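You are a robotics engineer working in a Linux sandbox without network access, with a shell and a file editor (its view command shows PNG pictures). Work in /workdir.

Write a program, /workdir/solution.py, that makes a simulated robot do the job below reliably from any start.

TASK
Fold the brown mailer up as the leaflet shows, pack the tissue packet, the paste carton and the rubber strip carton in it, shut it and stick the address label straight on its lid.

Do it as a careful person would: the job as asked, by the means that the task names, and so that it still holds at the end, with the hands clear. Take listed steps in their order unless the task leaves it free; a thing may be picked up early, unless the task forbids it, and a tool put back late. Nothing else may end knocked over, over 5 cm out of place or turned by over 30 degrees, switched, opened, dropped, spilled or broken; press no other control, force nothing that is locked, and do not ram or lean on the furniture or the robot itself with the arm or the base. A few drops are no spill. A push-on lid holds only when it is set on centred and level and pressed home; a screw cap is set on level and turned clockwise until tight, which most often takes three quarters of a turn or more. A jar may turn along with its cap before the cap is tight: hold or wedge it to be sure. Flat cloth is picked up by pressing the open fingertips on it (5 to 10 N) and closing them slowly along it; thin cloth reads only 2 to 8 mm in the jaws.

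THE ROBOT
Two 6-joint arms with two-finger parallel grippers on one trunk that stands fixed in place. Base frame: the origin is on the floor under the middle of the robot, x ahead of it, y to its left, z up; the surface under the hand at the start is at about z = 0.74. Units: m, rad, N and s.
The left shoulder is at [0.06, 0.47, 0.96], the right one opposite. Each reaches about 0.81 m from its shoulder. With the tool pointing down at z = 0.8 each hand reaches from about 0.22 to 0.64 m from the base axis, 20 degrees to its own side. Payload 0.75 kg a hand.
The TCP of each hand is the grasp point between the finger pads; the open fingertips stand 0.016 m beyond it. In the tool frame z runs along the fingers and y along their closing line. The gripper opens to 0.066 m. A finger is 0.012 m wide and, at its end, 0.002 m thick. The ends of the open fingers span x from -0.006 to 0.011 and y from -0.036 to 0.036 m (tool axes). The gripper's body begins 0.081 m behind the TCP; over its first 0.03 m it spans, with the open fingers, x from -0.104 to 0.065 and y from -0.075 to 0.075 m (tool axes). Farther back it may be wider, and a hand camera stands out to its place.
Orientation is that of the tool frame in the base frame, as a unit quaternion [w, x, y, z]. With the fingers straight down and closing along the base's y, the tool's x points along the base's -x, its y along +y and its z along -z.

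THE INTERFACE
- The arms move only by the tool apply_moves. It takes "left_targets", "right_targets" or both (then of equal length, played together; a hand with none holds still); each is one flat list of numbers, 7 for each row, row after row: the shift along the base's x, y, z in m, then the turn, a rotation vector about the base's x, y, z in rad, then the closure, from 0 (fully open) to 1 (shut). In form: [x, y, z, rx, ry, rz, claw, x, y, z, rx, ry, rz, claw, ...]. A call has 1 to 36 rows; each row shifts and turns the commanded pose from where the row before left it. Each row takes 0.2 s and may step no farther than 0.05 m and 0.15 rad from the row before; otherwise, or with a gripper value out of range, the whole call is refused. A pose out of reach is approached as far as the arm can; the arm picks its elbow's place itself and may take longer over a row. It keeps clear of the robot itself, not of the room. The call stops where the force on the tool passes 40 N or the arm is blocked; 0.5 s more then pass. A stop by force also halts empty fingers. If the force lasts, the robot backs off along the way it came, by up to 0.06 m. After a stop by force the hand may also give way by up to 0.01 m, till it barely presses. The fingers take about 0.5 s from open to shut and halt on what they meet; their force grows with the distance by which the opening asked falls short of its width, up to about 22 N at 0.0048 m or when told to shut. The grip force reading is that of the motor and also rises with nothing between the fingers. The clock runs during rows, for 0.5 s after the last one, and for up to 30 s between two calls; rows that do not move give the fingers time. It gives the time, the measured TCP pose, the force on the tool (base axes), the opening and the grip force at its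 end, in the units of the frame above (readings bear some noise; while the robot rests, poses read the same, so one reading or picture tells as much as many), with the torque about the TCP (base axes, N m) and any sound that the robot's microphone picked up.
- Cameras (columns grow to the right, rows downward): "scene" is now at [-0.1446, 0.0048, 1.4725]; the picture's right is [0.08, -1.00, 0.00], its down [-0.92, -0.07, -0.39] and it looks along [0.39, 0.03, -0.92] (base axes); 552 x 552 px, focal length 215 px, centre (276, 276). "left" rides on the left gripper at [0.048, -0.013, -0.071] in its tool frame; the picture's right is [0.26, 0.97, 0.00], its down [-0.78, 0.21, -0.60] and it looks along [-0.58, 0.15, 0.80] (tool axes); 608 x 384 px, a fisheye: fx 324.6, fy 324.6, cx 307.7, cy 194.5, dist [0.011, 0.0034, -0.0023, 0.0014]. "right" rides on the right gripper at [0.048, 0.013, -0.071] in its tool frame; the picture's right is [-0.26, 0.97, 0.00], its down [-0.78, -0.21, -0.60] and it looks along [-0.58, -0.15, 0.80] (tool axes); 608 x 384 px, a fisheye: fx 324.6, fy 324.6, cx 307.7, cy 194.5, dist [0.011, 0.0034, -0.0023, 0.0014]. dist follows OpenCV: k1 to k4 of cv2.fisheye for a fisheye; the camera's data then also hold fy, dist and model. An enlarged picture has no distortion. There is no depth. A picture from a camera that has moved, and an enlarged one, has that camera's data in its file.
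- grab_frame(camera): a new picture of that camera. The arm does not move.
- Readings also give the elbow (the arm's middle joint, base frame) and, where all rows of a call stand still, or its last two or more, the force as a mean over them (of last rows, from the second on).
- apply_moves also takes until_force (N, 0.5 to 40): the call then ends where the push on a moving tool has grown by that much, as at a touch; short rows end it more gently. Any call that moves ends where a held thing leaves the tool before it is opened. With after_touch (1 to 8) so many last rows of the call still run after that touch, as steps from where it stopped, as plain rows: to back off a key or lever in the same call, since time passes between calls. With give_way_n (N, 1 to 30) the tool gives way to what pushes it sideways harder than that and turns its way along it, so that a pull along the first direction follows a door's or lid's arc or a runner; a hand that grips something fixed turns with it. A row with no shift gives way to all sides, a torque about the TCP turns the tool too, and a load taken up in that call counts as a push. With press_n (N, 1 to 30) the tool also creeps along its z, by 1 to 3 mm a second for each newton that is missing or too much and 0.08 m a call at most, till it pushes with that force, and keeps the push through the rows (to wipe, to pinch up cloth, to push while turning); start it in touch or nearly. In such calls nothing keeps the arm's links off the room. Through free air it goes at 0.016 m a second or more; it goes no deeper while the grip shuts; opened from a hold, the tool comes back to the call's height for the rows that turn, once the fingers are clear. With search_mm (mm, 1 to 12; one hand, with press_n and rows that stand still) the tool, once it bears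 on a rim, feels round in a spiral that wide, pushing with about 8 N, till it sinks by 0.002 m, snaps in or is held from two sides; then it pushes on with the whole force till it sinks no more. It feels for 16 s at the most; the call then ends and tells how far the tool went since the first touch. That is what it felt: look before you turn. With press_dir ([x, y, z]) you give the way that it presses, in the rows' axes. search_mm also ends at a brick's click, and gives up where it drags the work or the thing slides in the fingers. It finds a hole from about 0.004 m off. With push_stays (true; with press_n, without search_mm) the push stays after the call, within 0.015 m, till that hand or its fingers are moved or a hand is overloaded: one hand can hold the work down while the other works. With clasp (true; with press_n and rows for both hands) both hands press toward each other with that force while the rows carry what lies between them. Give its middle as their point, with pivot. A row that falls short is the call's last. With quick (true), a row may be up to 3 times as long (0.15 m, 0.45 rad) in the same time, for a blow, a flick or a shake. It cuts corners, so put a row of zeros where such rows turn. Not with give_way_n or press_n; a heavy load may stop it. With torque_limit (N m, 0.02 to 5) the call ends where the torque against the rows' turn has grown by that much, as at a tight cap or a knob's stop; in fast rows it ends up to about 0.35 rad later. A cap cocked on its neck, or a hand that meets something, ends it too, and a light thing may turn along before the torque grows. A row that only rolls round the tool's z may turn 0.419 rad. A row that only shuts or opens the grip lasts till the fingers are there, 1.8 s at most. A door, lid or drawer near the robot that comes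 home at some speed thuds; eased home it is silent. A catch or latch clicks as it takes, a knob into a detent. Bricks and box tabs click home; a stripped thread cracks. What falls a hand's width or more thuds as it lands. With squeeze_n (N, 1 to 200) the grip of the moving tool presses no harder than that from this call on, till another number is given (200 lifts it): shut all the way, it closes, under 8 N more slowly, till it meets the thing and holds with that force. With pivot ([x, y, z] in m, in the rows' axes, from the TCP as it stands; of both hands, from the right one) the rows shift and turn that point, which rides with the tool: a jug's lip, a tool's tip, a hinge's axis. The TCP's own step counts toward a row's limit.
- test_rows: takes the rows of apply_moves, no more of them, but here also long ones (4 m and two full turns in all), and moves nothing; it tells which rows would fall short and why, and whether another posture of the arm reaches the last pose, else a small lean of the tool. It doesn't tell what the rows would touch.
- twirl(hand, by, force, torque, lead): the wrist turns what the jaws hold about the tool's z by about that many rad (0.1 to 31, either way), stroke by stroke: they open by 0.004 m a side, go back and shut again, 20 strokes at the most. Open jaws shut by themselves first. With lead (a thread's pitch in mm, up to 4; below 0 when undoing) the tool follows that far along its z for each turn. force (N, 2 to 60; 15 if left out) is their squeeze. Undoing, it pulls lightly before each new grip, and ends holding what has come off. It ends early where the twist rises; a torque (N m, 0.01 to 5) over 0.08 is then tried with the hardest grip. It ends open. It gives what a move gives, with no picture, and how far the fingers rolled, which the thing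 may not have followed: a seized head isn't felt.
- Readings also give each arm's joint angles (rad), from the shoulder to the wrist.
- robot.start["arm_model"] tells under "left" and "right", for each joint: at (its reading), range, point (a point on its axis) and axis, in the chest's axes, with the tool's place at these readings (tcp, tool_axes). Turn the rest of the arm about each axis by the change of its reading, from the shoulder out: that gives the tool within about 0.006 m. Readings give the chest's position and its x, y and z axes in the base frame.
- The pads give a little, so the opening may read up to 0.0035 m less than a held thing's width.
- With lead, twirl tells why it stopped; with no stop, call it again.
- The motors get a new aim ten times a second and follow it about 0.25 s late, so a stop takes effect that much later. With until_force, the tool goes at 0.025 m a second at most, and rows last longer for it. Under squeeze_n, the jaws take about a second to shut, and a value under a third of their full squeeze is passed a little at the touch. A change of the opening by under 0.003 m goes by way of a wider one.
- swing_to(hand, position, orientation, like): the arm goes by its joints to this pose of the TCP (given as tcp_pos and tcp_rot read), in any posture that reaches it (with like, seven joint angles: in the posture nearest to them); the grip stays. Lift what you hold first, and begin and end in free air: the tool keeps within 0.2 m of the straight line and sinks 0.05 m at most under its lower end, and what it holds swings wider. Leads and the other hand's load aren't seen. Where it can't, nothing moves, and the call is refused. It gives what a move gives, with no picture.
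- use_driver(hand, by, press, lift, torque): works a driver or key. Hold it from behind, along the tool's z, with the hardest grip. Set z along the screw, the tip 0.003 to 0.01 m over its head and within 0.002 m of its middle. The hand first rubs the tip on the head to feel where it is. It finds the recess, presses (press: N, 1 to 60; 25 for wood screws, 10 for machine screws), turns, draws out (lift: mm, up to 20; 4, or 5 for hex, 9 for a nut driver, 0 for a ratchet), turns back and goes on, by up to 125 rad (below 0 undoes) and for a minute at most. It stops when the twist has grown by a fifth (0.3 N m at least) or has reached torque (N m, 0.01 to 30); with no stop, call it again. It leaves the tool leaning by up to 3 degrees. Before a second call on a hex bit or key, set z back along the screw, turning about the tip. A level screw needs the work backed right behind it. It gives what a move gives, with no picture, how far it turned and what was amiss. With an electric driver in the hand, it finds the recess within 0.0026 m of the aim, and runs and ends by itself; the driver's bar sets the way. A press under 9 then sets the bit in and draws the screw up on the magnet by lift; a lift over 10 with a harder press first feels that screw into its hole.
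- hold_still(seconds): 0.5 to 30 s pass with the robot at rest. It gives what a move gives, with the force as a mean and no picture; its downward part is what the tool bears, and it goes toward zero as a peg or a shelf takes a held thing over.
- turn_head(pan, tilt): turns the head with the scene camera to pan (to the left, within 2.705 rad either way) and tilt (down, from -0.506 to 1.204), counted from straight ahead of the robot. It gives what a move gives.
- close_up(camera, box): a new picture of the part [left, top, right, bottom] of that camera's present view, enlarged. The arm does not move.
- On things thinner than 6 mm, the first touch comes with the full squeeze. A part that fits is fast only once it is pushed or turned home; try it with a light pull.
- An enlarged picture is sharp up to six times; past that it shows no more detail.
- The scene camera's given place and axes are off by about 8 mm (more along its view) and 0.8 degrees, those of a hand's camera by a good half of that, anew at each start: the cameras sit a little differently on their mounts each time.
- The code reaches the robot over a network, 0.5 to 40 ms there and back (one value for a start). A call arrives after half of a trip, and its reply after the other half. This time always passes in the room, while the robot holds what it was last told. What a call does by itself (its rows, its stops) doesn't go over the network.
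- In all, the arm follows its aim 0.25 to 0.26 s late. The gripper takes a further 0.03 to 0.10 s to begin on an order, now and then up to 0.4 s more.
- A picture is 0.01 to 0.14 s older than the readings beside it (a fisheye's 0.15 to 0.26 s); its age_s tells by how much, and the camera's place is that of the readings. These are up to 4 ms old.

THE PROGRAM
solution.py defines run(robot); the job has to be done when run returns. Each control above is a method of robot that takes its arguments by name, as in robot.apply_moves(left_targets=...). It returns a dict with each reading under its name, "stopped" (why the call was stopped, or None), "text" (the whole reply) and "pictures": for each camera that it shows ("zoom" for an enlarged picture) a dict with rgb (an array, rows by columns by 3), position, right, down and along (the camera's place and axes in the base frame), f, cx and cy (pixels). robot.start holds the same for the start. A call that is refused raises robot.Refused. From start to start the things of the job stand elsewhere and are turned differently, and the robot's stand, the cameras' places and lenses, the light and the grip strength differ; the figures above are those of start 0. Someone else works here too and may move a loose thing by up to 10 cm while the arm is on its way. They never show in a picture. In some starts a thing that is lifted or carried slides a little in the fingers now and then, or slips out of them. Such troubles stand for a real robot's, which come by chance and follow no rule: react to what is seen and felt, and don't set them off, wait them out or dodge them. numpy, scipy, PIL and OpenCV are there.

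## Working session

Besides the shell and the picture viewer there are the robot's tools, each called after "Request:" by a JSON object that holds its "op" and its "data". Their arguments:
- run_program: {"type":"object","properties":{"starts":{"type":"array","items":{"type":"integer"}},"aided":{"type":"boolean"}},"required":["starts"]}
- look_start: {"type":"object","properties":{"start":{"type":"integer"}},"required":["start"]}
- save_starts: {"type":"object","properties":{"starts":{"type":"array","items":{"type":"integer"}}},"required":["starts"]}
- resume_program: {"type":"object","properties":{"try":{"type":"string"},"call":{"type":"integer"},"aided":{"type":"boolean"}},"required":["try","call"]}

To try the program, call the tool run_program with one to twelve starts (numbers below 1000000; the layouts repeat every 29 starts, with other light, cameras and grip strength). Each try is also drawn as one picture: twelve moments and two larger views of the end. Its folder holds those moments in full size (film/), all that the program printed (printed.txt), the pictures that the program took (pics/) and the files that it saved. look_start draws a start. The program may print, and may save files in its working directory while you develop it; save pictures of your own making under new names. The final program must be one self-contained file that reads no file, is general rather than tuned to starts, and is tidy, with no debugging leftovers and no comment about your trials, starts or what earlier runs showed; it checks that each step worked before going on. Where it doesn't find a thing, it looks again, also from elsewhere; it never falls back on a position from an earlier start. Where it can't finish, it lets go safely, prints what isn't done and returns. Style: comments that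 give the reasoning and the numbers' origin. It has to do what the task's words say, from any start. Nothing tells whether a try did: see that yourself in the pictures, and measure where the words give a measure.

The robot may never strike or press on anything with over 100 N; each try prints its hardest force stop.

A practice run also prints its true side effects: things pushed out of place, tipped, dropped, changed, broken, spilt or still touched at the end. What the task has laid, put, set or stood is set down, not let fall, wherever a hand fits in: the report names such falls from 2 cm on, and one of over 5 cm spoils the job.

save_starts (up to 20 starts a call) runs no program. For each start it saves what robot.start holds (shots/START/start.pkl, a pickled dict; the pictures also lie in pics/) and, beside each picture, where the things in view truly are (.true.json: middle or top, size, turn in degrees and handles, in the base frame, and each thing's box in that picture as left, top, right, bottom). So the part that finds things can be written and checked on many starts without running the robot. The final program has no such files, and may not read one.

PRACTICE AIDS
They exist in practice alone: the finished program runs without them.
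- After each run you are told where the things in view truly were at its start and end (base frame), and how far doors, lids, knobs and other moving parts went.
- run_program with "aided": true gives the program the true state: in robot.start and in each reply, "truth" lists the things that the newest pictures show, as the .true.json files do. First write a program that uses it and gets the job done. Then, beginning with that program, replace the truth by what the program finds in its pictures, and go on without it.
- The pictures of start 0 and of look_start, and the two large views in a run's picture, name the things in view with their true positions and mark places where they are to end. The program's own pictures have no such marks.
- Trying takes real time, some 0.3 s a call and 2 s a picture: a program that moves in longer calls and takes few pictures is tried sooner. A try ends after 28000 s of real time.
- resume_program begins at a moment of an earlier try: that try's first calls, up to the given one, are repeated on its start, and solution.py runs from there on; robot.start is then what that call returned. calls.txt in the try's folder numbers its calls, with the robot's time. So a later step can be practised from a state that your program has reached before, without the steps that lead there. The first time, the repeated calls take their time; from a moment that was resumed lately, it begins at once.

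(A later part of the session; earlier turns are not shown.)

```bash
cd /workdir && cat src/c_mailer.py src/d_space.py src/f_fold.py
```

```text
# ---------------------------------------------------------------- the mailer's panels

def mailer_panels():
    """name: (parent, a point on its crease, the crease's axis, outline), all on the flat blank in mm."""
    across = lambda x0, x1, y: [(x0, -y), (x1, -y), (x1, y), (x0, y)]
    panels = {
        "floor": (None, None, None, across(-47.5, 47.5, 93)),
        "front": ("floor", (-47.5, 0), (0, 1), across(-104.6, -47.5, 90)),
        "back": ("floor", (47.5, 0), (0, -1), across(47.5, 105.6, 90)),
        "lid": ("back", (105.6, 0), (0, -1), across(105.6, 197, 82)),
        "tuck": ("lid", (197, 0), (0, -1), [(197, -77.4), (228, -77.4), (243, -70), (250, -55), (250, 55), (243, 70),
                                            (228, 77.4), (197, 77.4)])}
    ear = [(50.5, 90), (102.9, 90), (102, 108), (87.3, 133.1), (54.2, 133.1)]
    wing = [(108, 82), (190.3, 82), (173.2, 130.7), (147.2, 130.7), (131, 119.3), (122, 110.9), (115.5, 103), (110, 92)]
    for name, s in (("left", 1), ("right", -1)):
        for part, parent, y, outline in (
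                ("front ear", "front", 90, [(-x, y) for x, y in ear]), ("back ear", "back", 90, ear), ("wing", "lid", 82, wing),
                ("outer", "floor", 93, [(-48.8, 93), (48.8, 93), (48.8, 151), (-48.8, 151)]),
                ("top", name + " outer", 151, [(-47, 151), (47, 151), (47, 158), (-47, 158)]),
                ("inner", name + " top", 158, [(-44.8, 158), (44.8, 158), (41.8, 213.7), (-41.8, 213.7)])):
            panels[f"{name} {part}"] = parent, (0, y * s), (s, 0), [(x, y * s) for x, y in outline]
    return panels


PANELS = mailer_panels()


def folded(panel, angles):
    """Rotation and shift (mm) that carry a panel from the flat blank to where these angles (degrees) put it."""
    parent, on_crease, axis, _ = PANELS[panel]
    if parent is None:
        return np.eye(3), np.zeros(3)
    R, t = folded(parent, angles)
    p, bend = np.r_[on_crease, CARD / 2], turn(np.r_[axis, 0] * rad(angles.get(panel, 0)))
    return R @ bend, t + R @ (p - bend @ p)


def on_panel(panel, angles, points):
    R, t = folded(panel, angles)
    return np.asarray(points, float) @ R.T + t


# ---------------------------------------------------------------- free moves

def hand_balls(side, gap):
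    """Balls (x, y, z, radius in tool axes) that cover fingers, rail, wrist and both cameras."""
    balls = [(x, s * (gap / MM / 2 + y), z, r) for s in (1, -1) for x, y, z, r in (
        (3.5, 1, 12, 5), (2.5, 4, 2, 8), (1, 8, -14, 13), (0, 13, -34, 19), (0, 16, -58, 23))]
    balls += [(-2, y, -86, 20) for y in range(-60, 61, 20)] + [(0, 0, z, 34) for z in (-145, -175, -205)]
    balls += [(-14, 0, -112, 32), (-52, 0, -122, 22), (-88, 0, -117, 33), (52, -13 * side, -82, 14), (32, -13 * side, -86, 10)]
    return np.array(balls) * MM


def arm_balls(side, q, balls):
    tcp, R, _, at = forward(side, q)
    forearm = np.linspace(at[3], at[2], 7)[1:]
    return np.r_[tcp + balls[:, :3] @ R.T, forearm], np.r_[balls[:, 3], [0.036] * 6]


class Room:
    """What a hand must keep clear of, as convex slabs: axes, origin, outline and half thickness."""

    def __init__(self, slabs, balls):
        self.balls = balls
        self.axes, self.origin, self.half = (np.array([s[k] for s in slabs]) for k in (0, 1, 3))
        sides = []
        for _, _, outline, _ in slabs:
            a = np.array(outline, float)
            edge = np.roll(a, -1, 0) - a
            normal = edge[:, ::-1] * [1, -1] / np.linalg.norm(edge, axis=1)[:, None]
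            normal *= np.sign(np.sum((a - a.mean(0)) * normal, axis=1))[:, None]
            sides.append(np.resize(np.c_[normal, -np.sum(a * normal, axis=1)], (8, 3)))
        self.sides = np.array(sides)

    def clearance(self, centres, radii):
        local = (centres - self.origin[:, None]) @ self.axes / MM
        beside = (local[..., :2] @ self.sides[..., :2].transpose(0, 2, 1) + self.sides[:, None, :, 2]).max(-1)
        apart = np.hypot(np.maximum(beside, 0), np.maximum(abs(local[..., 2]) - self.half[:, None], 0)) * MM
        other = np.linalg.norm(centres - self.balls[0][:, None], axis=-1) - self.balls[1][:, None]
        return (np.minimum(apart.min(0), other.min(0)) - radii).min()


class Mover(Rig):
    """Moves through free air that go round the mailer, the feeder, the leaflet and the other arm."""

    def __init__(self, robot):
        super().__init__(robot)
        self.blank = None      # where the blank lay at first
        self.box = None        # where the mailer's floor is now
        self.leaflet = None    # frame at the leaflet's foot
        self.angles = {}       # how far each crease is folded, in degrees

    def other(self, arm):
        return self.left if arm is self.right else self.right

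    def room(self, arm):
        B, slabs = self.box, []
        for name, (_, _, _, outline) in PANELS.items():
            R, t = folded(name, self.angles)
            slabs.append((B.axes @ R, B(R @ [0, 0, CARD / 2] + t), outline, CARD / 2))
        # Blocks (x, y, top) on the bench: itself, the goods' corner, the feeder with its label.
        for (x0, x1), (y0, y1), top in (((-900, 900), (-900, 900), 0), ((-110, 255), (225, 450), 20),
                                        ((48, 181), (-370, -270), 80)):
            slabs.append((self.blank.axes, self.blank(0, 0, top - 200), [(x0, y0), (x1, y0), (x1, y1), (x0, y1)], 200))
        # The leaflet leans back from its foot by a quarter of its height.
        foot = self.leaflet or Frame(*self.blank(275, 0, 0)[:2])
        slabs.append((foot.axes @ Ry(rad(-76)), foot(50, 0, 0), [(-20, -330), (300, -330), (300, 330), (-20, 330)], 48))
        slabs.append((np.eye(3), np.array([0, 0, PLATFORM_Z - 0.11]), [(-300, -900), (172, -900), (172, 900), (-300, 900)], 100))
        other = self.other(arm)
        return Room(slabs, arm_balls(other.side, other.q + other.offset, hand_balls(other.side, other.gap)))

    def leeway(self, arm, tip, axes, gap):
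        """How far the arm stays from everything in this pose."""
        q = arm.joints(tip, axes)
        return -1 if q is None else self.room(arm).clearance(*arm_balls(arm.side, q + arm.offset, hand_balls(arm.side, gap)))

    def pick(self, arm, choices, poses):
        """The first of the choices whose poses(choice) suit the arm and leave the hand's body clear, or else the best."""
        room, body, best = self.room(arm), hand_balls(arm.side, 0)[10:], (-np.inf, None)
        for choice in choices:
            rating = 0.35
            for tip, axes, *_ in poses(choice):
                rating = min(rating, arm.ease(tip, axes))
                if rating > 0:
                    # The balls stand some 4 mm proud of the hand.
                    rating = min(rating, 0.3 + 25 * room.clearance(*arm_balls(arm.side, arm.joints(tip, axes) + arm.offset, body)))
            if rating >= 0.35:
                return choice
            if rating > best[0]:
                best = rating, choice
        return best[1]

    def route(self, arm, start, end, balls):
        """Corners (joint angles) of a clear way: straight if it can be, else by one or two places drawn at random."""
        room = self.room(arm)
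        clearance = lambda q: room.clearance(*arm_balls(arm.side, q + arm.offset, balls))
        length = lambda a, b: np.linalg.norm((a - b) * [0.55, 0.5, 0.4, 0.15, 0.22, 0.12])
        ends = [(q, clearance(q) - 0.002) for q in (start, end)]

        def clear(a, b):
            n = int(length(a, b) / 0.008) + 2
            for k in np.argsort(np.arange(n) * 0.618 % 1)[::-1]:
                q = a + (b - a) * k / (n - 1)
                # 15 mm covers the corners that the arm cuts; less will do close to a tight start or end.
                if clearance(q) < min(0.015, *(c + 0.2 * length(q, e) for e, c in ends)):
                    return False
            return True

        if clear(start, end):
            return [start, end]
        random, trees = np.random.default_rng(0), ([[start]], [[end]])
        for k in range(600):
            near, far = trees[k % 2], trees[1 - k % 2]
            branch = near[random.integers(len(near)) if k > 60 else 0]
            tcp, R = forward(arm.side, branch[-1])[:2]
            step = random.normal(size=3) * 0.05 + (EZ * random.random() - R[:, 2] * random.random()) * 0.1
            q = inverse(arm.side, tcp + step, R, branch[-1])
            if q is None:
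                continue
            q[3:] += (far[0][0] - q)[3:] * random.random() ** 3
            if np.any(q < JOINT_LOW) or np.any(q > JOINT_HIGH) or q[4] < 0.35 or not clear(branch[-1], q):
                continue
            near.append(branch + [q])
            for other in sorted(far, key=lambda b: length(b[-1], q) + 0.05 * len(b))[:3]:
                if clear(q, other[-1]):
                    way = near[-1] + other[::-1]
                    return way[::-1] if k % 2 else way
        raise Failed(f"no clear way for the {arm.name} hand")

    def travel(self, arm, tip, axes, gap=None, carries=()):
        """A path to this pose that touches nothing on the way; `carries` are more balls in tool axes."""
        gap = arm.gap if gap is None else gap
        end = arm.joints(tip, axes)
        if end is None:
            raise Failed(f"the {arm.name} hand can't reach {np.round(tip, 3)}")
        way = self.route(arm, arm.goal_q, end, np.array([*hand_balls(arm.side, max(gap, arm.gap)), *carries]))
        path = Path(arm)
        for a, b in zip(way, way[1:]):
            poses = [forward(arm.side, q + arm.offset)[:2] for q in np.linspace(a, b, 41)]
            cost = np.cumsum([0] + [max(np.linalg.norm(p[0] - o[0]) / 0.032, np.linalg.norm(rotvec(p[1] @ o[1].T)) / 0.125,
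                                        abs(b - a).max() / 40 / 0.2) for o, p in zip(poses, poses[1:])])
            for k in np.interp(np.linspace(0, cost[-1], int(cost[-1]) + 2)[1:], cost, np.linspace(0, 1, 41)):
                tcp, R = forward(arm.side, a + (b - a) * k + arm.offset)[:2]
                path.to(tcp + R @ TIP, R, gap, push=0, steps=1)
            path.wait(1)
        return path

    def park(self, *arms):
        """Hands up and out to their own sides, where they hide nothing from the head."""
        for arm in arms or self.arms:
            tip = np.array([0.27, 0.43 * arm.side, 0.97])
            if np.linalg.norm(arm.goal - tip) > 0.01:
                self.play(self.travel(arm, tip, Rx(rad(-15 * arm.side)) @ DOWN), free=True)


# ---------------------------------------------------------------- folding

WORK_X = 0.39  # nearer than this, the robot's own platform leaves no room for the hands before the mailer
HOLD = 11      # N on the card; with the joints' friction, 18 N would read as 40 N and stop the robot


class Folder(Cell):

    def hold(self, arm, *choices, gap=0):
        """Press the fingertips on the card, at the first (x, y, axes) that suits the arm."""
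        B = self.box
        x, y, axes = self.pick(arm, choices, lambda c: [(B(c[0], c[1], 5), B.axes @ c[2])])
        axes, low = B.axes @ axes, CARD + corner_drop(axes)
        self.go(self.travel(arm, B(x, y, low + 10) - axes[:, 2] * 0.035, axes, gap).to(B(x, y, low + 5)))
        self.play(Path(arm).to(B(x, y, low - 0.5), speed=0.02).to(push=-EZ * HOLD))

    def let_go(self, arm, back=0.04):
        self.play(Path(arm).to(push=0).by(-arm.goal_axes[:, 2] * back, speed=0.06), free=True)

    def catch_edge(self, arm, edge, out, axes, gap, force):
        """Set one fingertip on the mat beyond a flat panel's edge and press its pad against that edge.

        It must meet the edge while it still bears on the mat, or it rides over the thin card.
        """
        B = self.box
        inward, outer = -B.axes @ out, finger(axes, gap, B.axes @ out)
        start = B(edge + out * 6 + EZ * corner_drop(axes)) - outer
        self.go(self.travel(arm, start + EZ * 0.03, axes, gap).to(start + EZ * 0.006))
        self.play(Path(arm).to(start - EZ * MM, speed=0.015).to(push=-EZ * 3))
        start[2] = arm.pose()[0][2]
        self.play(Path(arm).to(start + inward * 0.008, push=inward * 3 - EZ * 3.5, speed=0.012))
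        for _ in range(4):
            was = (arm.pose()[0] - start) @ inward
            self.play(Path(arm).to(start + inward * was, push=inward * force - EZ * 3.5, steps=3))
            if (arm.pose()[0] - start) @ inward < was + 0.7 * MM:
                break
        return arm.pose()[0] + outer, outer

    def crease_flat_panel(self, arm, panel, edge, out, axes, top, follow, force=5.5, gap=0.034):
        """Bend a flat panel up by its edge to `top` degrees, so that a finger fits under it afterward.

        Only friction (0.65) lifts the edge, and only while the pad is within 30 degrees of square
        to it, so the hand turns by `follow` of the panel's angle. False if the edge slipped off.
        """
        B, edge, out = self.box, np.r_[edge, 0], unit([*out, 0])
        met, outer = self.catch_edge(arm, edge, out, B.axes @ axes, gap, force)
        self.play(Path(arm).to(met - outer, push=B.axes @ out * -force - EZ * 0.5, steps=4))
        given, held = 0, True
        for angles in np.array_split(np.linspace(0, top, int(top / 2.5) + 1), [1, 4, 8, 13]):
            path = Path(arm)
            for angle in angles:
                R, t = folded(panel, {panel: angle})
                spin, inward = B.axes @ turn(rotvec(R) * follow) @ B.axes.T, -B.axes @ R @ out
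                path.to(met + B.axes @ (R @ edge + t - edge) * MM - spin @ outer + inward * given, spin @ B.axes @ axes,
                        push=B.axes @ R @ EZ * min(angle / 15, 1) * force * 0.3 + inward * force, steps=1)
            self.play(path)
            # What the card and the arms give is taken up, to keep the push; a jump means a slip.
            gave = -arm.error() @ inward
            given += gave
            held = gave < force * 0.6 * MM
            if not held:
                break
        self.angles[panel] = max(0, angle - 20)
        self.play(Path(arm).wait(8 * held).by(-inward * 0.012, push=0, speed=0.04))
        return held

    def wedge_under(self, arm, start, end, axes, gap, force=2):
        """Slide the lower fingertip along the mat, under a raised flap and on under the panel that bears it."""
        B, axes = self.box, self.box.axes @ axes
        lower, way = finger(axes, gap, -EZ), unit(B(*end, 0) - B(*start, 0))
        self.go(self.travel(arm, B(*start, 35) - lower - way * 0.01, axes, gap).to(B(*start, 7) - lower))
        self.play(Path(arm).to(B(*start, 0) - lower, speed=0.015).to(push=-EZ * 3))
        z = B.local(arm.pose()[0] + lower)[2]
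        self.play(Path(arm).to(B(*end, z) - lower, push=way * force * 2 - EZ * 2, speed=0.02))

    def roles(self):
        """Side, working hand and holding hand: the arm nearer to the mailer does the folding."""
        return (1, self.left, self.right) if self.blank.origin[1] > 0.01 else (-1, self.right, self.left)

    def sweep(self, arm, pose, start, end, step=2.5, loaded=True):
        """Move along pose(angle), which gives tip, axes, gap and push."""
        path = Path(arm)
        for angle in np.linspace(start, end, int(abs(end - start) / step) + 2):
            tip, axes, gap, push = pose(angle)
            path.to(tip, axes, gap, push * loaded, steps=1)
        return self.play(path)

    def dwell(self, seconds):
        """A crease goes on setting for some seconds."""
        self.take(self.robot.hold_still(seconds=seconds))

    def crease_wing(self):
        s, hand, holder = self.roles()
        B = self.box
        self.hold(holder, *[(140, -s * y, side_on(-s, ahead, pitch)) for y, ahead, pitch in ((45, 58, 52), (55, 70, 60), (55, 20, 42))])
        out, toward = hand.choose([(10, 30), (12, 36), (10, 20), (15, 40)],
                                  lambda c: [(B(158, 106 * s, z), leaning(s, c[0] - turned, c[1])) for z, turned in ((4, 0), (25, 20))])
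        self.crease_flat_panel(hand, hand.name + " wing", (158, 130.7 * s), (0, s), leaning(s, out, toward), 36, 0.55)
        self.let_go(holder, 0.02)

    def hold_floor(self):
        s, _, holder = self.roles()
        self.hold(holder, *[(x, -s * y, side_on(-s, ahead, pitch)) for pitch in (38, 46) for x, y, ahead in ((-10, 58, 0), (18, 68, -2))])

    def raise_back(self):
        """Get a finger under the lid by way of its wing, and turn lid and back wall over like a page."""
        s, hand, holder = self.roles()
        self.hold_floor()
        slant = lambda ahead, out, roll: Rz(rad(ahead * s)) @ leaning(s, out) @ Rz(rad(180 + max(roll, 14) * s))
        ahead = hand.choose([0, 8, 16], lambda a: [(self.box(150, y * s, 20), slant(a, 47, 0)) for y in (48, 120)])

        def fork(angle, gap=0.06, y=68):
            # The hand rolls with the lid, which keeps the lower finger's pad flat on it.
            B, (R, t) = self.box, folded("back", {"back": angle})
            axes = B.axes @ slant(np.interp(angle, [40, 80], [ahead, 0]), np.interp(angle, [20, 80], [47, 68]), angle)
            x = np.interp(angle, [20, 80], [140, 170])
            return B(R @ [x, y * s, 0] + t) - finger(axes, gap, -R @ EZ), axes, gap, B.axes @ R @ EZ * min(2.5, angle / 8)

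        def pinch(angle):
            # Past upright the hand also presses the crease on the mat, so that it needs no holding hand.
            B, (R, t) = self.box, folded("back", {"back": angle})
            axes = B.axes @ Ry(rad(90 - angle)) @ slant(0, 68, 90)
            return B(R @ [170, 68 * s, CARD / 2] + t), axes, 0, B.axes @ R @ [-np.interp(angle, [100, 135], [7, 3]), 0, 2]

        self.wedge_under(hand, (150, 137 * s), (140, 68 * s), slant(ahead, 47, 0), 0.06)
        self.sweep(hand, fork, 5, 86)
        if self.box.origin[0] < WORK_X - 0.008:
            self.dwell(3)
            self.sweep(hand, fork, 86, 44, 6, loaded=False)
            self.angles["back"] = 44
            self.play(Path(hand).to(*fork(44, 0.003, 85)[:3], speed=0.06).to(gap=0).wait(2))
            self.let_go(holder)
            shift = EX * (WORK_X - self.box.origin[0])
            self.play(Path(hand).by(shift + EZ * 0.002, speed=0.05))
            self.box = Frame(*(self.box.origin + shift)[:2], self.box.yaw)
            self.play(Path(hand).to(*fork(42)[:3], speed=0.06))
            self.look(holder)
            self.hold_floor()
            self.sweep(hand, fork, 42, 86)
        self.play(Path(hand).to(*fork(86, 0.003), speed=0.06).to(*pinch(86)[:3]).wait(2).to(push=pinch(86)[3]))
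        self.angles["back"] = 86
        self.let_go(holder, 0.03)
        self.park(holder)
        self.sweep(hand, pinch, 86, 146)
        self.dwell(10)
        self.sweep(hand, pinch, 146, 110, 4)
        self.sweep(hand, pinch, 110, 90, 4, loaded=False)
        self.angles["back"] = 90
        self.play(Path(hand).to(gap=0.05).wait(2).by([0, 0.055 * s, 0.06]), free=True)

    def under_front(self, angle, y, out):
        """The working hand's pose and push with one finger under the front wall, leaning `out` degrees aside."""
        B, s, gap = self.box, self.roles()[0], np.interp(angle, [90, 140], [OPENING, 0.025])
        axes = B.axes @ Ry(rad(-np.interp(angle, [60, 146], [24, 33]))) @ leaning(s, out, 0, -90)
        R, t = folded("front", {"front": angle})
        # At first the pad bears the wall's edge 10 mm from its tip; later the tip bears on the wall.
        tip = B(R @ [-93.6, y * s, -2] + t) if angle > 60 else B(R @ [-104.6, y * s, 0] + t + [5, 0, -9])
        way = B.axes @ (R @ EZ + EX * np.interp(angle, [20, 70], [0.8, 0]))
        return tip - finger(axes, gap, -EX), axes, gap, way * np.clip((angle - self.angles["front"]) / 5, 0, 3.5 + angle / 100)

    def rock_back(self, arm):
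        """Tip the mailer back with a finger on its lid: the crease gives 10 degrees, then the floor rises by as many."""
        B, s, back = self.box, arm.side, self.angles["back"]
        lid = lambda turned: B(on_panel("lid", {**self.angles, "back": back - turned}, [165, 60 * s, CARD + 3]))
        axes = arm.choose([B.axes @ side_on(s, a, p) for a, p in ((45, 35), (35, 35), (60, 45))], lambda R: [(lid(-12), R), (lid(20), R)])
        self.go(self.travel(arm, lid(-12), axes, 0), within=0.002)
        self.play(Path(arm).to(lid(5), speed=0.04).to(lid(20), speed=0.03))
        self.angles["back"] = back - 10
        return Path(arm).to(lid(0), speed=0.03)

    def raise_front(self):
        """Rock the blank back, slip a fingertip under the front edge, and bend the wall well past upright."""
        B, (s, hand, holder) = self.box, self.roles()
        self.angles["front"] = 0
        y, out = hand.choose([(0, 3), (0, 14), (10, 20), (25, 20)], lambda c: [self.under_front(f, *c)[:2] for f in (0, 90, 151)])
        pose = lambda angle: self.under_front(angle, y, out)
        axes = pose(0)[1]
        outer, low = finger(axes, OPENING, -EX), corner_drop(axes)
        self.go(self.travel(hand, B(-110, y * s, low + 25) - outer, axes, OPENING).to(B(-110, y * s, low + 1.5) - outer))
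        release = self.rock_back(holder)
        self.play(Path(hand).to(B(-97.5, y * s, low + 1.5) - outer, speed=0.03))
        self.play(release, free=True)
        self.hold(holder, *[(10, -s * 81, side_on(-s, -3, pitch)) for pitch in (35, 42)])
        self.sweep(hand, pose, 12, 151)
        self.dwell(10)
        self.sweep(hand, pose, 151, 80, 6, loaded=False)
        self.angles["front"] = 90
        self.play(Path(hand).by(-axes[:, 2] * 0.04), free=True)
        self.let_go(holder)
```

```bash
cd /workdir && cat src/g_sides.py src/h_pack.py src/i_lid.py
```

```text
# ---------------------------------------------------------------- ears and side walls

class Builder(Folder):

    def arm_on(self, s):
        return self.left if s > 0 else self.right

    def hold_inside(self, arm, y=10):
        """Hold the floor down from above, clear of the lid and of the standing walls."""
        s = arm.side
        self.hold(arm, *[(12, y * s, leaning(s, out, 17, 180 + roll)) for out in (15, 25, 32) for roll in (0, 12)])

    def fold_ear(self, s, wall, top=153):
        """Push an ear round its crease with the shut fingertips, low down, where the soft wall gives least."""
        B, hand, ear, k = self.box, self.arm_on(s), f"{self.arm_on(s).name} {wall} ear", 1 if wall == "back" else -1

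        def pose(angle, first, last, roll):
            R, t = folded(ear, {wall: self.angles[wall], ear: angle})
            pitch = np.interp(angle, [60, 140], [first, last])
            axes = B.axes @ side_on(s, np.interp(angle, [90, 160], [0, min(0, 8 * k)]), pitch) @ Rz(rad(roll * s))
            behind = 2 + 3 * abs(np.sin(rad(angle)))
            return B(R @ [k * 69, 121 * s, -behind] + t), axes, 0, B.axes @ R @ EZ * np.clip((angle - rest) / 8, 0, 2)

        rest = self.angles.get(ear, 0)
        how = self.pick(hand, [(first, last, roll) for roll in (0, -10, -20) for first in (42, 50) for last in (32, 27, 38)],
                        lambda c: [pose(angle, *c) for angle in (rest - 20, 60, 100, top)])
        push = lambda angle: pose(angle, *how)
        tip, axes = push(rest - 20)[:2]
        self.go(self.travel(hand, tip - axes[:, 2] * 0.025, axes, 0).to(tip), within=0.002)
        self.sweep(hand, push, rest - 20, top, 5)
        self.dwell(5)
        self.sweep(hand, push, top, 72, 10, loaded=False)
        self.angles[ear] = 86
        self.play(Path(hand).by(-axes[:, 2] * 0.015), free=True)

    def fold_ears(self, s):
        holder = self.arm_on(-s)
        self.hold_inside(holder)
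        for wall in ("front", "back"):
            self.fold_ear(s, wall)
        self.let_go(holder, 0.07)
        self.park(holder)

    def grip_front(self, arm, y=48):
        """Pinch the front wall from above, which stands it upright, and press its crease on the mat."""
        B, s = self.box, arm.side
        tip = B(-48, y * s, 44)
        axes = self.pick(arm, [B.axes @ leaning(s, out, 0, 90) for out in (34, 28, 40, 22)], lambda R: [(tip, R)])
        back = B.axes @ EX * MM * min(0, self.angles["front"] - 88) * 0.4
        self.go(self.travel(arm, tip + back - axes[:, 2] * 0.03, axes, 0.045).to(tip + back), within=0.002)
        self.play(Path(arm).to(gap=0.003, speed=0.06, steps=5).to(gap=0).wait(2).to(tip, push=-EZ * 7, steps=4))
        self.angles["front"] = 90
        # The wall is now where the fingers are.
        arm.goal = arm.pose()[0]
        self.box = Frame(*B(B.local(arm.goal)[0] + 47.5, 0, 0)[:2], B.yaw)

    def stand_back(self, arm):
        """Push the lid from behind: a back wall that leans out holds its ears too high for the side wall."""
        B, s, rest = self.box, arm.side, self.angles["back"]
        behind = lambda angle, up=0: B(on_panel("back", {"back": angle}, [232, 45 * s, -5]) + EZ * up)
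        axes = self.pick(arm, [B.axes @ leaning(s, out, toward) for toward in (0, 10, 20) for out in (25, 38, 15, 50)],
                         lambda R: [(behind(rest - 12, 40), R), (behind(104), R)])
        self.go(self.travel(arm, behind(rest - 12, 40), axes, 0).to(behind(rest - 12)), within=0.004)
        self.play(Path(arm).to(behind(88), speed=0.08).to(behind(104), speed=0.04).wait(10).to(behind(80), speed=0.08).by(EZ * 0.04))
        self.angles["back"] = 84

    def on_flap(self, s, turned):
        """Where a fingertip bears on the side flap when that has turned so far in all, and its push."""
        outer, top, inner = (f"{self.arm_on(s).name} {part}" for part in ("outer", "top", "inner"))
        # The creases give one after the other: the one with the longest lever first.
        first, second = min(turned, 90), np.interp(turned, [90, 105, 192], [0, 8, 90])
        R, t = folded(inner, {outer: first, top: second, inner: turned - first - second})
        return (R @ [np.interp(turned, [40, 200], [-24, 5]), np.interp(turned, [200, 238, 268], [194, 206, 202]) * s, 0] + t,
                R @ EZ * np.interp(turned, [90, 100, 225, 245], [1, 2.3, 2.3, 0]) + EZ * np.interp(turned, [240, 255], [0, 2]))

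    def raise_side(self, s, holder, to):
        """The holder lifts the mailer, so that a finger gets under the side flap's end, and sets it down at `to`."""
        held, held_axes = to(self.box.local(holder.goal)), to.axes @ self.box.axes.T @ holder.goal_axes
        self.play(Path(holder).to(push=0).by(EZ * 0.033, speed=0.05).to(held + EZ * 0.033, held_axes, speed=0.05), free=True)
        self.settle(holder, within=0.002)
        self.box = B = to
        hand = self.arm_on(s)

        def lift(turned):
            axes = B.axes @ leaning(s, np.interp(turned, [15, 60], [20, 11]), np.interp(turned, [15, 90], [2, 15]))
            at, push = self.on_flap(s, turned)
            return B(at) - finger(axes, OPENING, EY * s), axes, OPENING, B.axes @ push

        beside = lambda turned, out, up: lift(turned)[0] + B.axes @ [0, out * s * MM, up * MM]
        self.go(self.travel(hand, beside(9, 31, 45), lift(9)[1], OPENING).to(beside(9, 30, 12), speed=0.06)
                .to(beside(9, 25, -2), speed=0.04), within=0.002)
        self.play(Path(hand).to(lift(9)[0], steps=8), Path(holder).wait(5).to(held, steps=6).to(push=-EZ * 7))
        self.sweep(hand, lift, 9, 96, 4)
        self.dwell(2)
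        self.sweep(hand, lift, 96, 36, 8, loaded=False)
        self.play(Path(hand).to(beside(36, 14, 10)).to(beside(36, 14, 50)), free=True)
        self.angles[hand.name + " outer"] = 48

    def over_flap(self, s, turned):
        """The hand's pose with one finger turning the side flap, while the other backs the outer wall."""
        # The hand leans toward the robot as it sinks, which keeps its camera off the lid.
        B, out = self.box, np.interp(turned, [175, 240, 268], [21, 1, 9])
        axes = B.axes @ leaning(s, out, np.interp(turned, [170, 250], [12, 30]))
        at, push = self.on_flap(s, turned)
        gap = max(0, np.interp(turned, [160, 180], [100, 95.5]) - at[1] * s) / np.cos(rad(out)) * MM * (turned > 100)
        return B(at) - finger(axes, gap, -EY * s), axes, gap, B.axes @ push

    def roll_side(self, s):
        """Roll the flap over the ears and pinch it home."""
        B, hand = self.box, self.arm_on(s)
        roll, start = lambda turned: self.over_flap(s, turned), self.angles[hand.name + " outer"] - 20
        tip, axes = roll(start)[:2]
        self.go(self.travel(hand, tip + B.axes @ [0, 0.022 * s, 0.04], axes, 0).by(B.axes @ [0, -0.012 * s, -0.035]).to(tip), within=0.003)
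        self.sweep(hand, roll, start, 268, 4)
        self.seat_tab(s)

    def seat_tab(self, s):
        """The tab rides up on the floor. Tilting the shut jaws shears it down into its slot; a press from above sends it home."""
        B, hand = self.box, self.arm_on(s)
        self.clicks = 0
        self.play(Path(hand).to(gap=0).wait(3))
        self.rep(hand, 'shut')
        for _ in range(4):
            # 9.6 mm is the finished wall's thickness; while it is thicker, the tab is stuck short of its slot.
            if hand.width < 0.0115:
                self.play(Path(hand).to(hand.pose()[0], push=-EZ * 10).to(axes=B.axes @ leaning(s, -5, 30), steps=6).wait(2))
                self.rep(hand, 'tilt')
            if self.clicks:
                break
            self.play(Path(hand).to(hand.pose()[0], B.axes @ leaning(s, 0, 30), hand.width + 0.004, push=0, steps=3)
                      .to(B(5, 89.5 * s, 13), gap=hand.width).to(B(5, 89.5 * s, 17), B.axes @ leaning(s, 11, 30), 0, EZ * 2, steps=6).wait(2))
            self.rep(hand, 'wiggle')
        self.angles.update({f"{hand.name} {part}": 90 for part in ("outer", "top", "inner")})
        self.play(Path(hand).to(push=0).to(B(5, 89.5 * s, 22), B.axes @ leaning(s, 0, 30), 0.03).wait(2).to(B(-12, 89.5 * s, 72)), free=True)
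        self.rep(hand, 'open')
        self.go(Path(hand).to(B(0, 87 * s, 70), B.axes @ leaning(s, 8, 22), 0))
        self.play(Path(hand).to(B(0, 87 * s, 62), speed=0.02).to(push=-EZ * 12).wait(2))
        self.let_go(hand, 0.02)
        self.rep(hand, 'off')

    def fold_side(self, s):
        hand, holder = self.arm_on(s), self.arm_on(-s)
        self.grip_front(holder)
        # With the left flap out of the way, the mailer can be set farther from the feeder.
        y = self.box.origin[1] if s > 0 else self.blank.origin[1] + np.clip(0.06 - self.blank.origin[1], 0, 0.045)
        self.raise_side(s, holder, Frame(WORK_X + 0.005, y))
        self.look(hand)
        if self.angles[hand.name + " outer"] < 30:
            raise Failed("flap")
        if self.angles["back"] < 82:
            self.stand_back(hand)
        self.roll_side(s)
        self.play(Path(holder).to(push=0).to(gap=0.03).wait(2).by(-holder.goal_axes[:, 2] * 0.035), free=True)
        self.park(hand, holder)


# ---------------------------------------------------------------- packing

# name: length, width, height (mm); then its place in the mailer (x, y), whether the jaws span its
# length, and how far the hand leans toward the robot there to fit between front wall and lid.
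GOODS = {"tissue packet": ((120, 30, 16), (25, 0), False, 26),
         "paste carton": ((84, 26, 18), (-4, 28), False, 13),
         "rubber strip carton": ((52, 40, 16), (-13, -44), True, 5)}


class Packer(Builder):

    def grasps(self, name, lengthwise):
        """Tool axes in the thing's own frame (x along it), most upright first."""
        return [Rz(rad(90 * lengthwise + half)) @ Rx(rad(skew)) @ Ry(rad(lean)) @ DOWN
                for skew in (0, 10, -10, 18, -18) for lean in (0, 15, -15, 26, -26) for half in (0, 180)]

    def move_thing(self, name, to, tilt, height, lengthwise):
        """Take a thing from the mat and set it down in frame `to`, tilted, with the fingertips at that height."""
        hand, at, size = self.left, self.goods[name], GOODS[name][0]
        width = size[0 if lengthwise else 1] * MM

        def poses(choice):
            grasp, half = choice
            there = tilt @ to.axes @ Rz(rad(half)) @ grasp
            low = 5 + corner_drop(grasp) + abs(grasp[2, 1]) * width / MM / 2
            return [(at(0, 0, low + 50), at.axes @ grasp), (at(0, 0, low), at.axes @ grasp), (to(0, 0, 95), there), (to(0, 0, height), there)]

        above, grip, over, down = poses(self.pick(hand, [(grasp, half) for grasp in self.grasps(name, lengthwise) for half in (0, 180)], poses))
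        self.go(self.travel(hand, *above, min(OPENING, width + 0.024)), within=0.003)
        self.go(Path(hand).to(*grip, speed=0.06), within=0.002)
        self.play(Path(hand).to(gap=width - 0.002, steps=4).to(gap=width - 0.008).wait(2).to(*above, speed=0.08), free=True)
        print('held', hand.width)
        self.go(self.travel(hand, *over, carries=[[*(TIP + grip[1].T @ at.axes @ [x * MM, 0, 0]), 0.022] for x in np.linspace(-0.4, 0.4, 5) * size[0]]), within=0.002)
        self.play(Path(hand).to(*down, speed=0.05).wait(1))
        self.play(Path(hand).to(gap=width + 0.005, steps=4).wait(2).by(-down[1][:, 2] * 0.03, speed=0.05).to(over[0]), free=True)

    def pack(self, name):
        B, (_, place, lengthwise, toward) = self.box, GOODS[name]
        tilt = B.axes @ Rx(rad(-12 * lengthwise)) @ Ry(rad(-toward)) @ B.axes.T
        self.move_thing(name, Frame(*B(*place, 0)[:2], B.yaw + np.pi / 2), tilt, 21, lengthwise)


# ---------------------------------------------------------------- the lid

class Closer(Packer):

    def grip_tuck(self, arm):
        """Pinch the tuck by its side edge; gives the hand's pose and push for any angle of the tuck."""
        B, s, rest = self.box, arm.side, self.angles.get("tuck", 0)

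        def pose(angle, out, roll):
            R, t = folded("tuck", {**self.angles, "tuck": angle})
            along = R @ [-np.cos(rad(out)), -s * np.sin(rad(out)), 0]
            return B(R @ [229, 60 * s, CARD / 2] + t), B.axes @ aim(along, R @ EZ * roll), 0, -EZ * 3

        how = self.pick(arm, [(out, roll) for out in (70, 80, 60) for roll in (s, -s)],
                        lambda c: [pose(angle, *c) for angle in ((rest, 55, 112) if rest < 30 else (rest,))])
        tip, axes = pose(rest, *how)[:2]
        self.go(self.travel(arm, tip - axes[:, 2] * 0.035, axes, 0.04).to(tip), within=0.002)
        self.play(Path(arm).to(gap=0.003, steps=5).to(gap=0).wait(2).to(push=-EZ * 3))
        return lambda angle: pose(angle, *how)

    def leave_tuck(self, arm):
        self.play(Path(arm).to(push=0).to(gap=0.025).wait(2).by(-arm.goal_axes[:, 2] * 0.04), free=True)

    def fold_wing(self, s, top=160):
        """Push a wing round its crease, as far past square as it will spring back."""
        B, hand = self.box, self.arm_on(s)
        wing, rest = hand.name + " wing", self.angles.get(hand.name + " wing", 0)

        def pose(angle, first, last, pitch):
            R, t = folded(wing, {**self.angles, wing: angle})
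            axes = B.axes @ side_on(s, np.interp(angle, [50, 140], [first, last]), pitch)
            return B(R @ [158, 118 * s, -2 - 2 * abs(np.sin(rad(angle)))] + t), axes, 0, B.axes @ R @ EZ * np.clip((angle - rest) / 8, 0, 2)

        how = self.pick(hand, [(first, last, pitch) for pitch in (25, 15, 35) for first in (-5, 3) for last in (20, 12)],
                        lambda c: [pose(angle, *c) for angle in (rest - 22, 60, 100, top)])
        push = lambda angle: pose(angle, *how)
        tip, axes = push(rest - 22)[:2]
        self.go(self.travel(hand, tip - axes[:, 2] * 0.03, axes, 0).to(tip), within=0.002)
        self.sweep(hand, push, rest - 22, top, 5)
        self.dwell(5)
        self.sweep(hand, push, top, 80, 10, loaded=False)
        self.angles[wing] = 94
        self.play(Path(hand).by(-axes[:, 2] * 0.02), free=True)

    def fold_flaps(self):
        holder = self.right if self.box.origin[1] < 0 else self.left
        tuck = self.grip_tuck(holder)
        self.sweep(holder, tuck, 0, 110, 4)
        self.dwell(4)
        self.sweep(holder, tuck, 110, 55, 5)
        self.angles["tuck"] = 55
        self.fold_wing(-holder.side)
        self.leave_tuck(holder)
        self.look()
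        self.grip_tuck(self.other(holder))
        self.fold_wing(holder.side)
        self.leave_tuck(self.other(holder))

    def shut_lid(self):
        """One finger bends the tuck in and draws the lid down by it, the other takes over on the lid and presses it home."""
        B = self.box
        hand = self.right if B.origin[1] < 0 else self.left
        stop, s, y = self.other(hand), hand.side, -25 * hand.side
        # Bending the tuck pushes the mailer back; a finger behind it takes that, and stands the back wall upright.
        behind = lambda angle: B(on_panel("back", {"back": angle}, [96, y * 1.4, -2.5]))
        axes = self.pick(stop, [B.axes @ side_on(-s, ahead, pitch) for pitch in (38, 45, 32) for ahead in (-24, -30, -18)],
                         lambda R: [(behind(70), R), (behind(88), R)])
        self.go(self.travel(stop, behind(self.angles["back"] - 16), axes, 0).to(behind(self.angles["back"]), speed=0.03), within=0.002)
        back, start, rest = self.angles["back"], self.angles.get("lid", 0), self.angles["tuck"]

        def pose(lid, out, roll):
            # `lid` counts from upright. At 112 degrees the tuck's end clears the front wall by 5 mm.
            angles = {"back": back, "lid": lid + 90 - back, "tuck": np.interp(lid, [start - 10, start + 5, 22, 45], [rest - 20, rest + 12, 88, 112])}
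            on_tuck = on_panel("tuck", angles, [221, y, 0])
            on_lid = on_panel("lid", angles, [181, y, 0])
            chord = on_lid - on_tuck
            toward = max(5, np.degrees(np.arctan2(chord[2], chord[0])))
            gap = np.linalg.norm(chord) * MM + np.interp(lid, [25, 42], [0.008, 0])
            axes = B.axes @ Ry(rad(-np.interp(lid, [66, 72], [toward, 0]))) @ leaning(s, out, 0, roll)
            tip = B(on_tuck) - finger(axes, gap, -EX) if lid < 66 else B(on_lid) - finger(axes, gap, EX)
            return tip, axes, gap, np.array([np.interp(lid, [20, 45, 66, 72], [0, 4, 4, 0]), 0, -np.interp(lid, [start - 5, start + 5], [0, 4])])

        how = self.pick(hand, [(out, roll) for out in (10, 20, 0, 28) for roll in (90, -90)], lambda c: [pose(lid, *c) for lid in (start - 10, 45, 65, 72, 90)])
        shut = lambda lid: pose(lid, *how)
        tip, axes, gap, _ = shut(start - 10)
        self.go(self.travel(hand, tip + EZ * 0.02, axes, gap).to(tip), within=0.002)
        for a, b in ((start - 10, 10), (10, 25), (25, 45), (45, 55), (55, 65.9)):
            self.sweep(hand, shut, a, b, 2)
        self.sweep(hand, shut, 66, 72, 0.7)
        self.sweep(hand, shut, 72, 90, 2)
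        self.play(Path(hand).to(push=-EZ * 9).wait(3))
        self.dwell(8)
        self.angles.update(lid=90, tuck=90)
        self.let_go(hand, 0.03)
        self.play(Path(stop).by(B.axes @ EX * 0.015), free=True)
```

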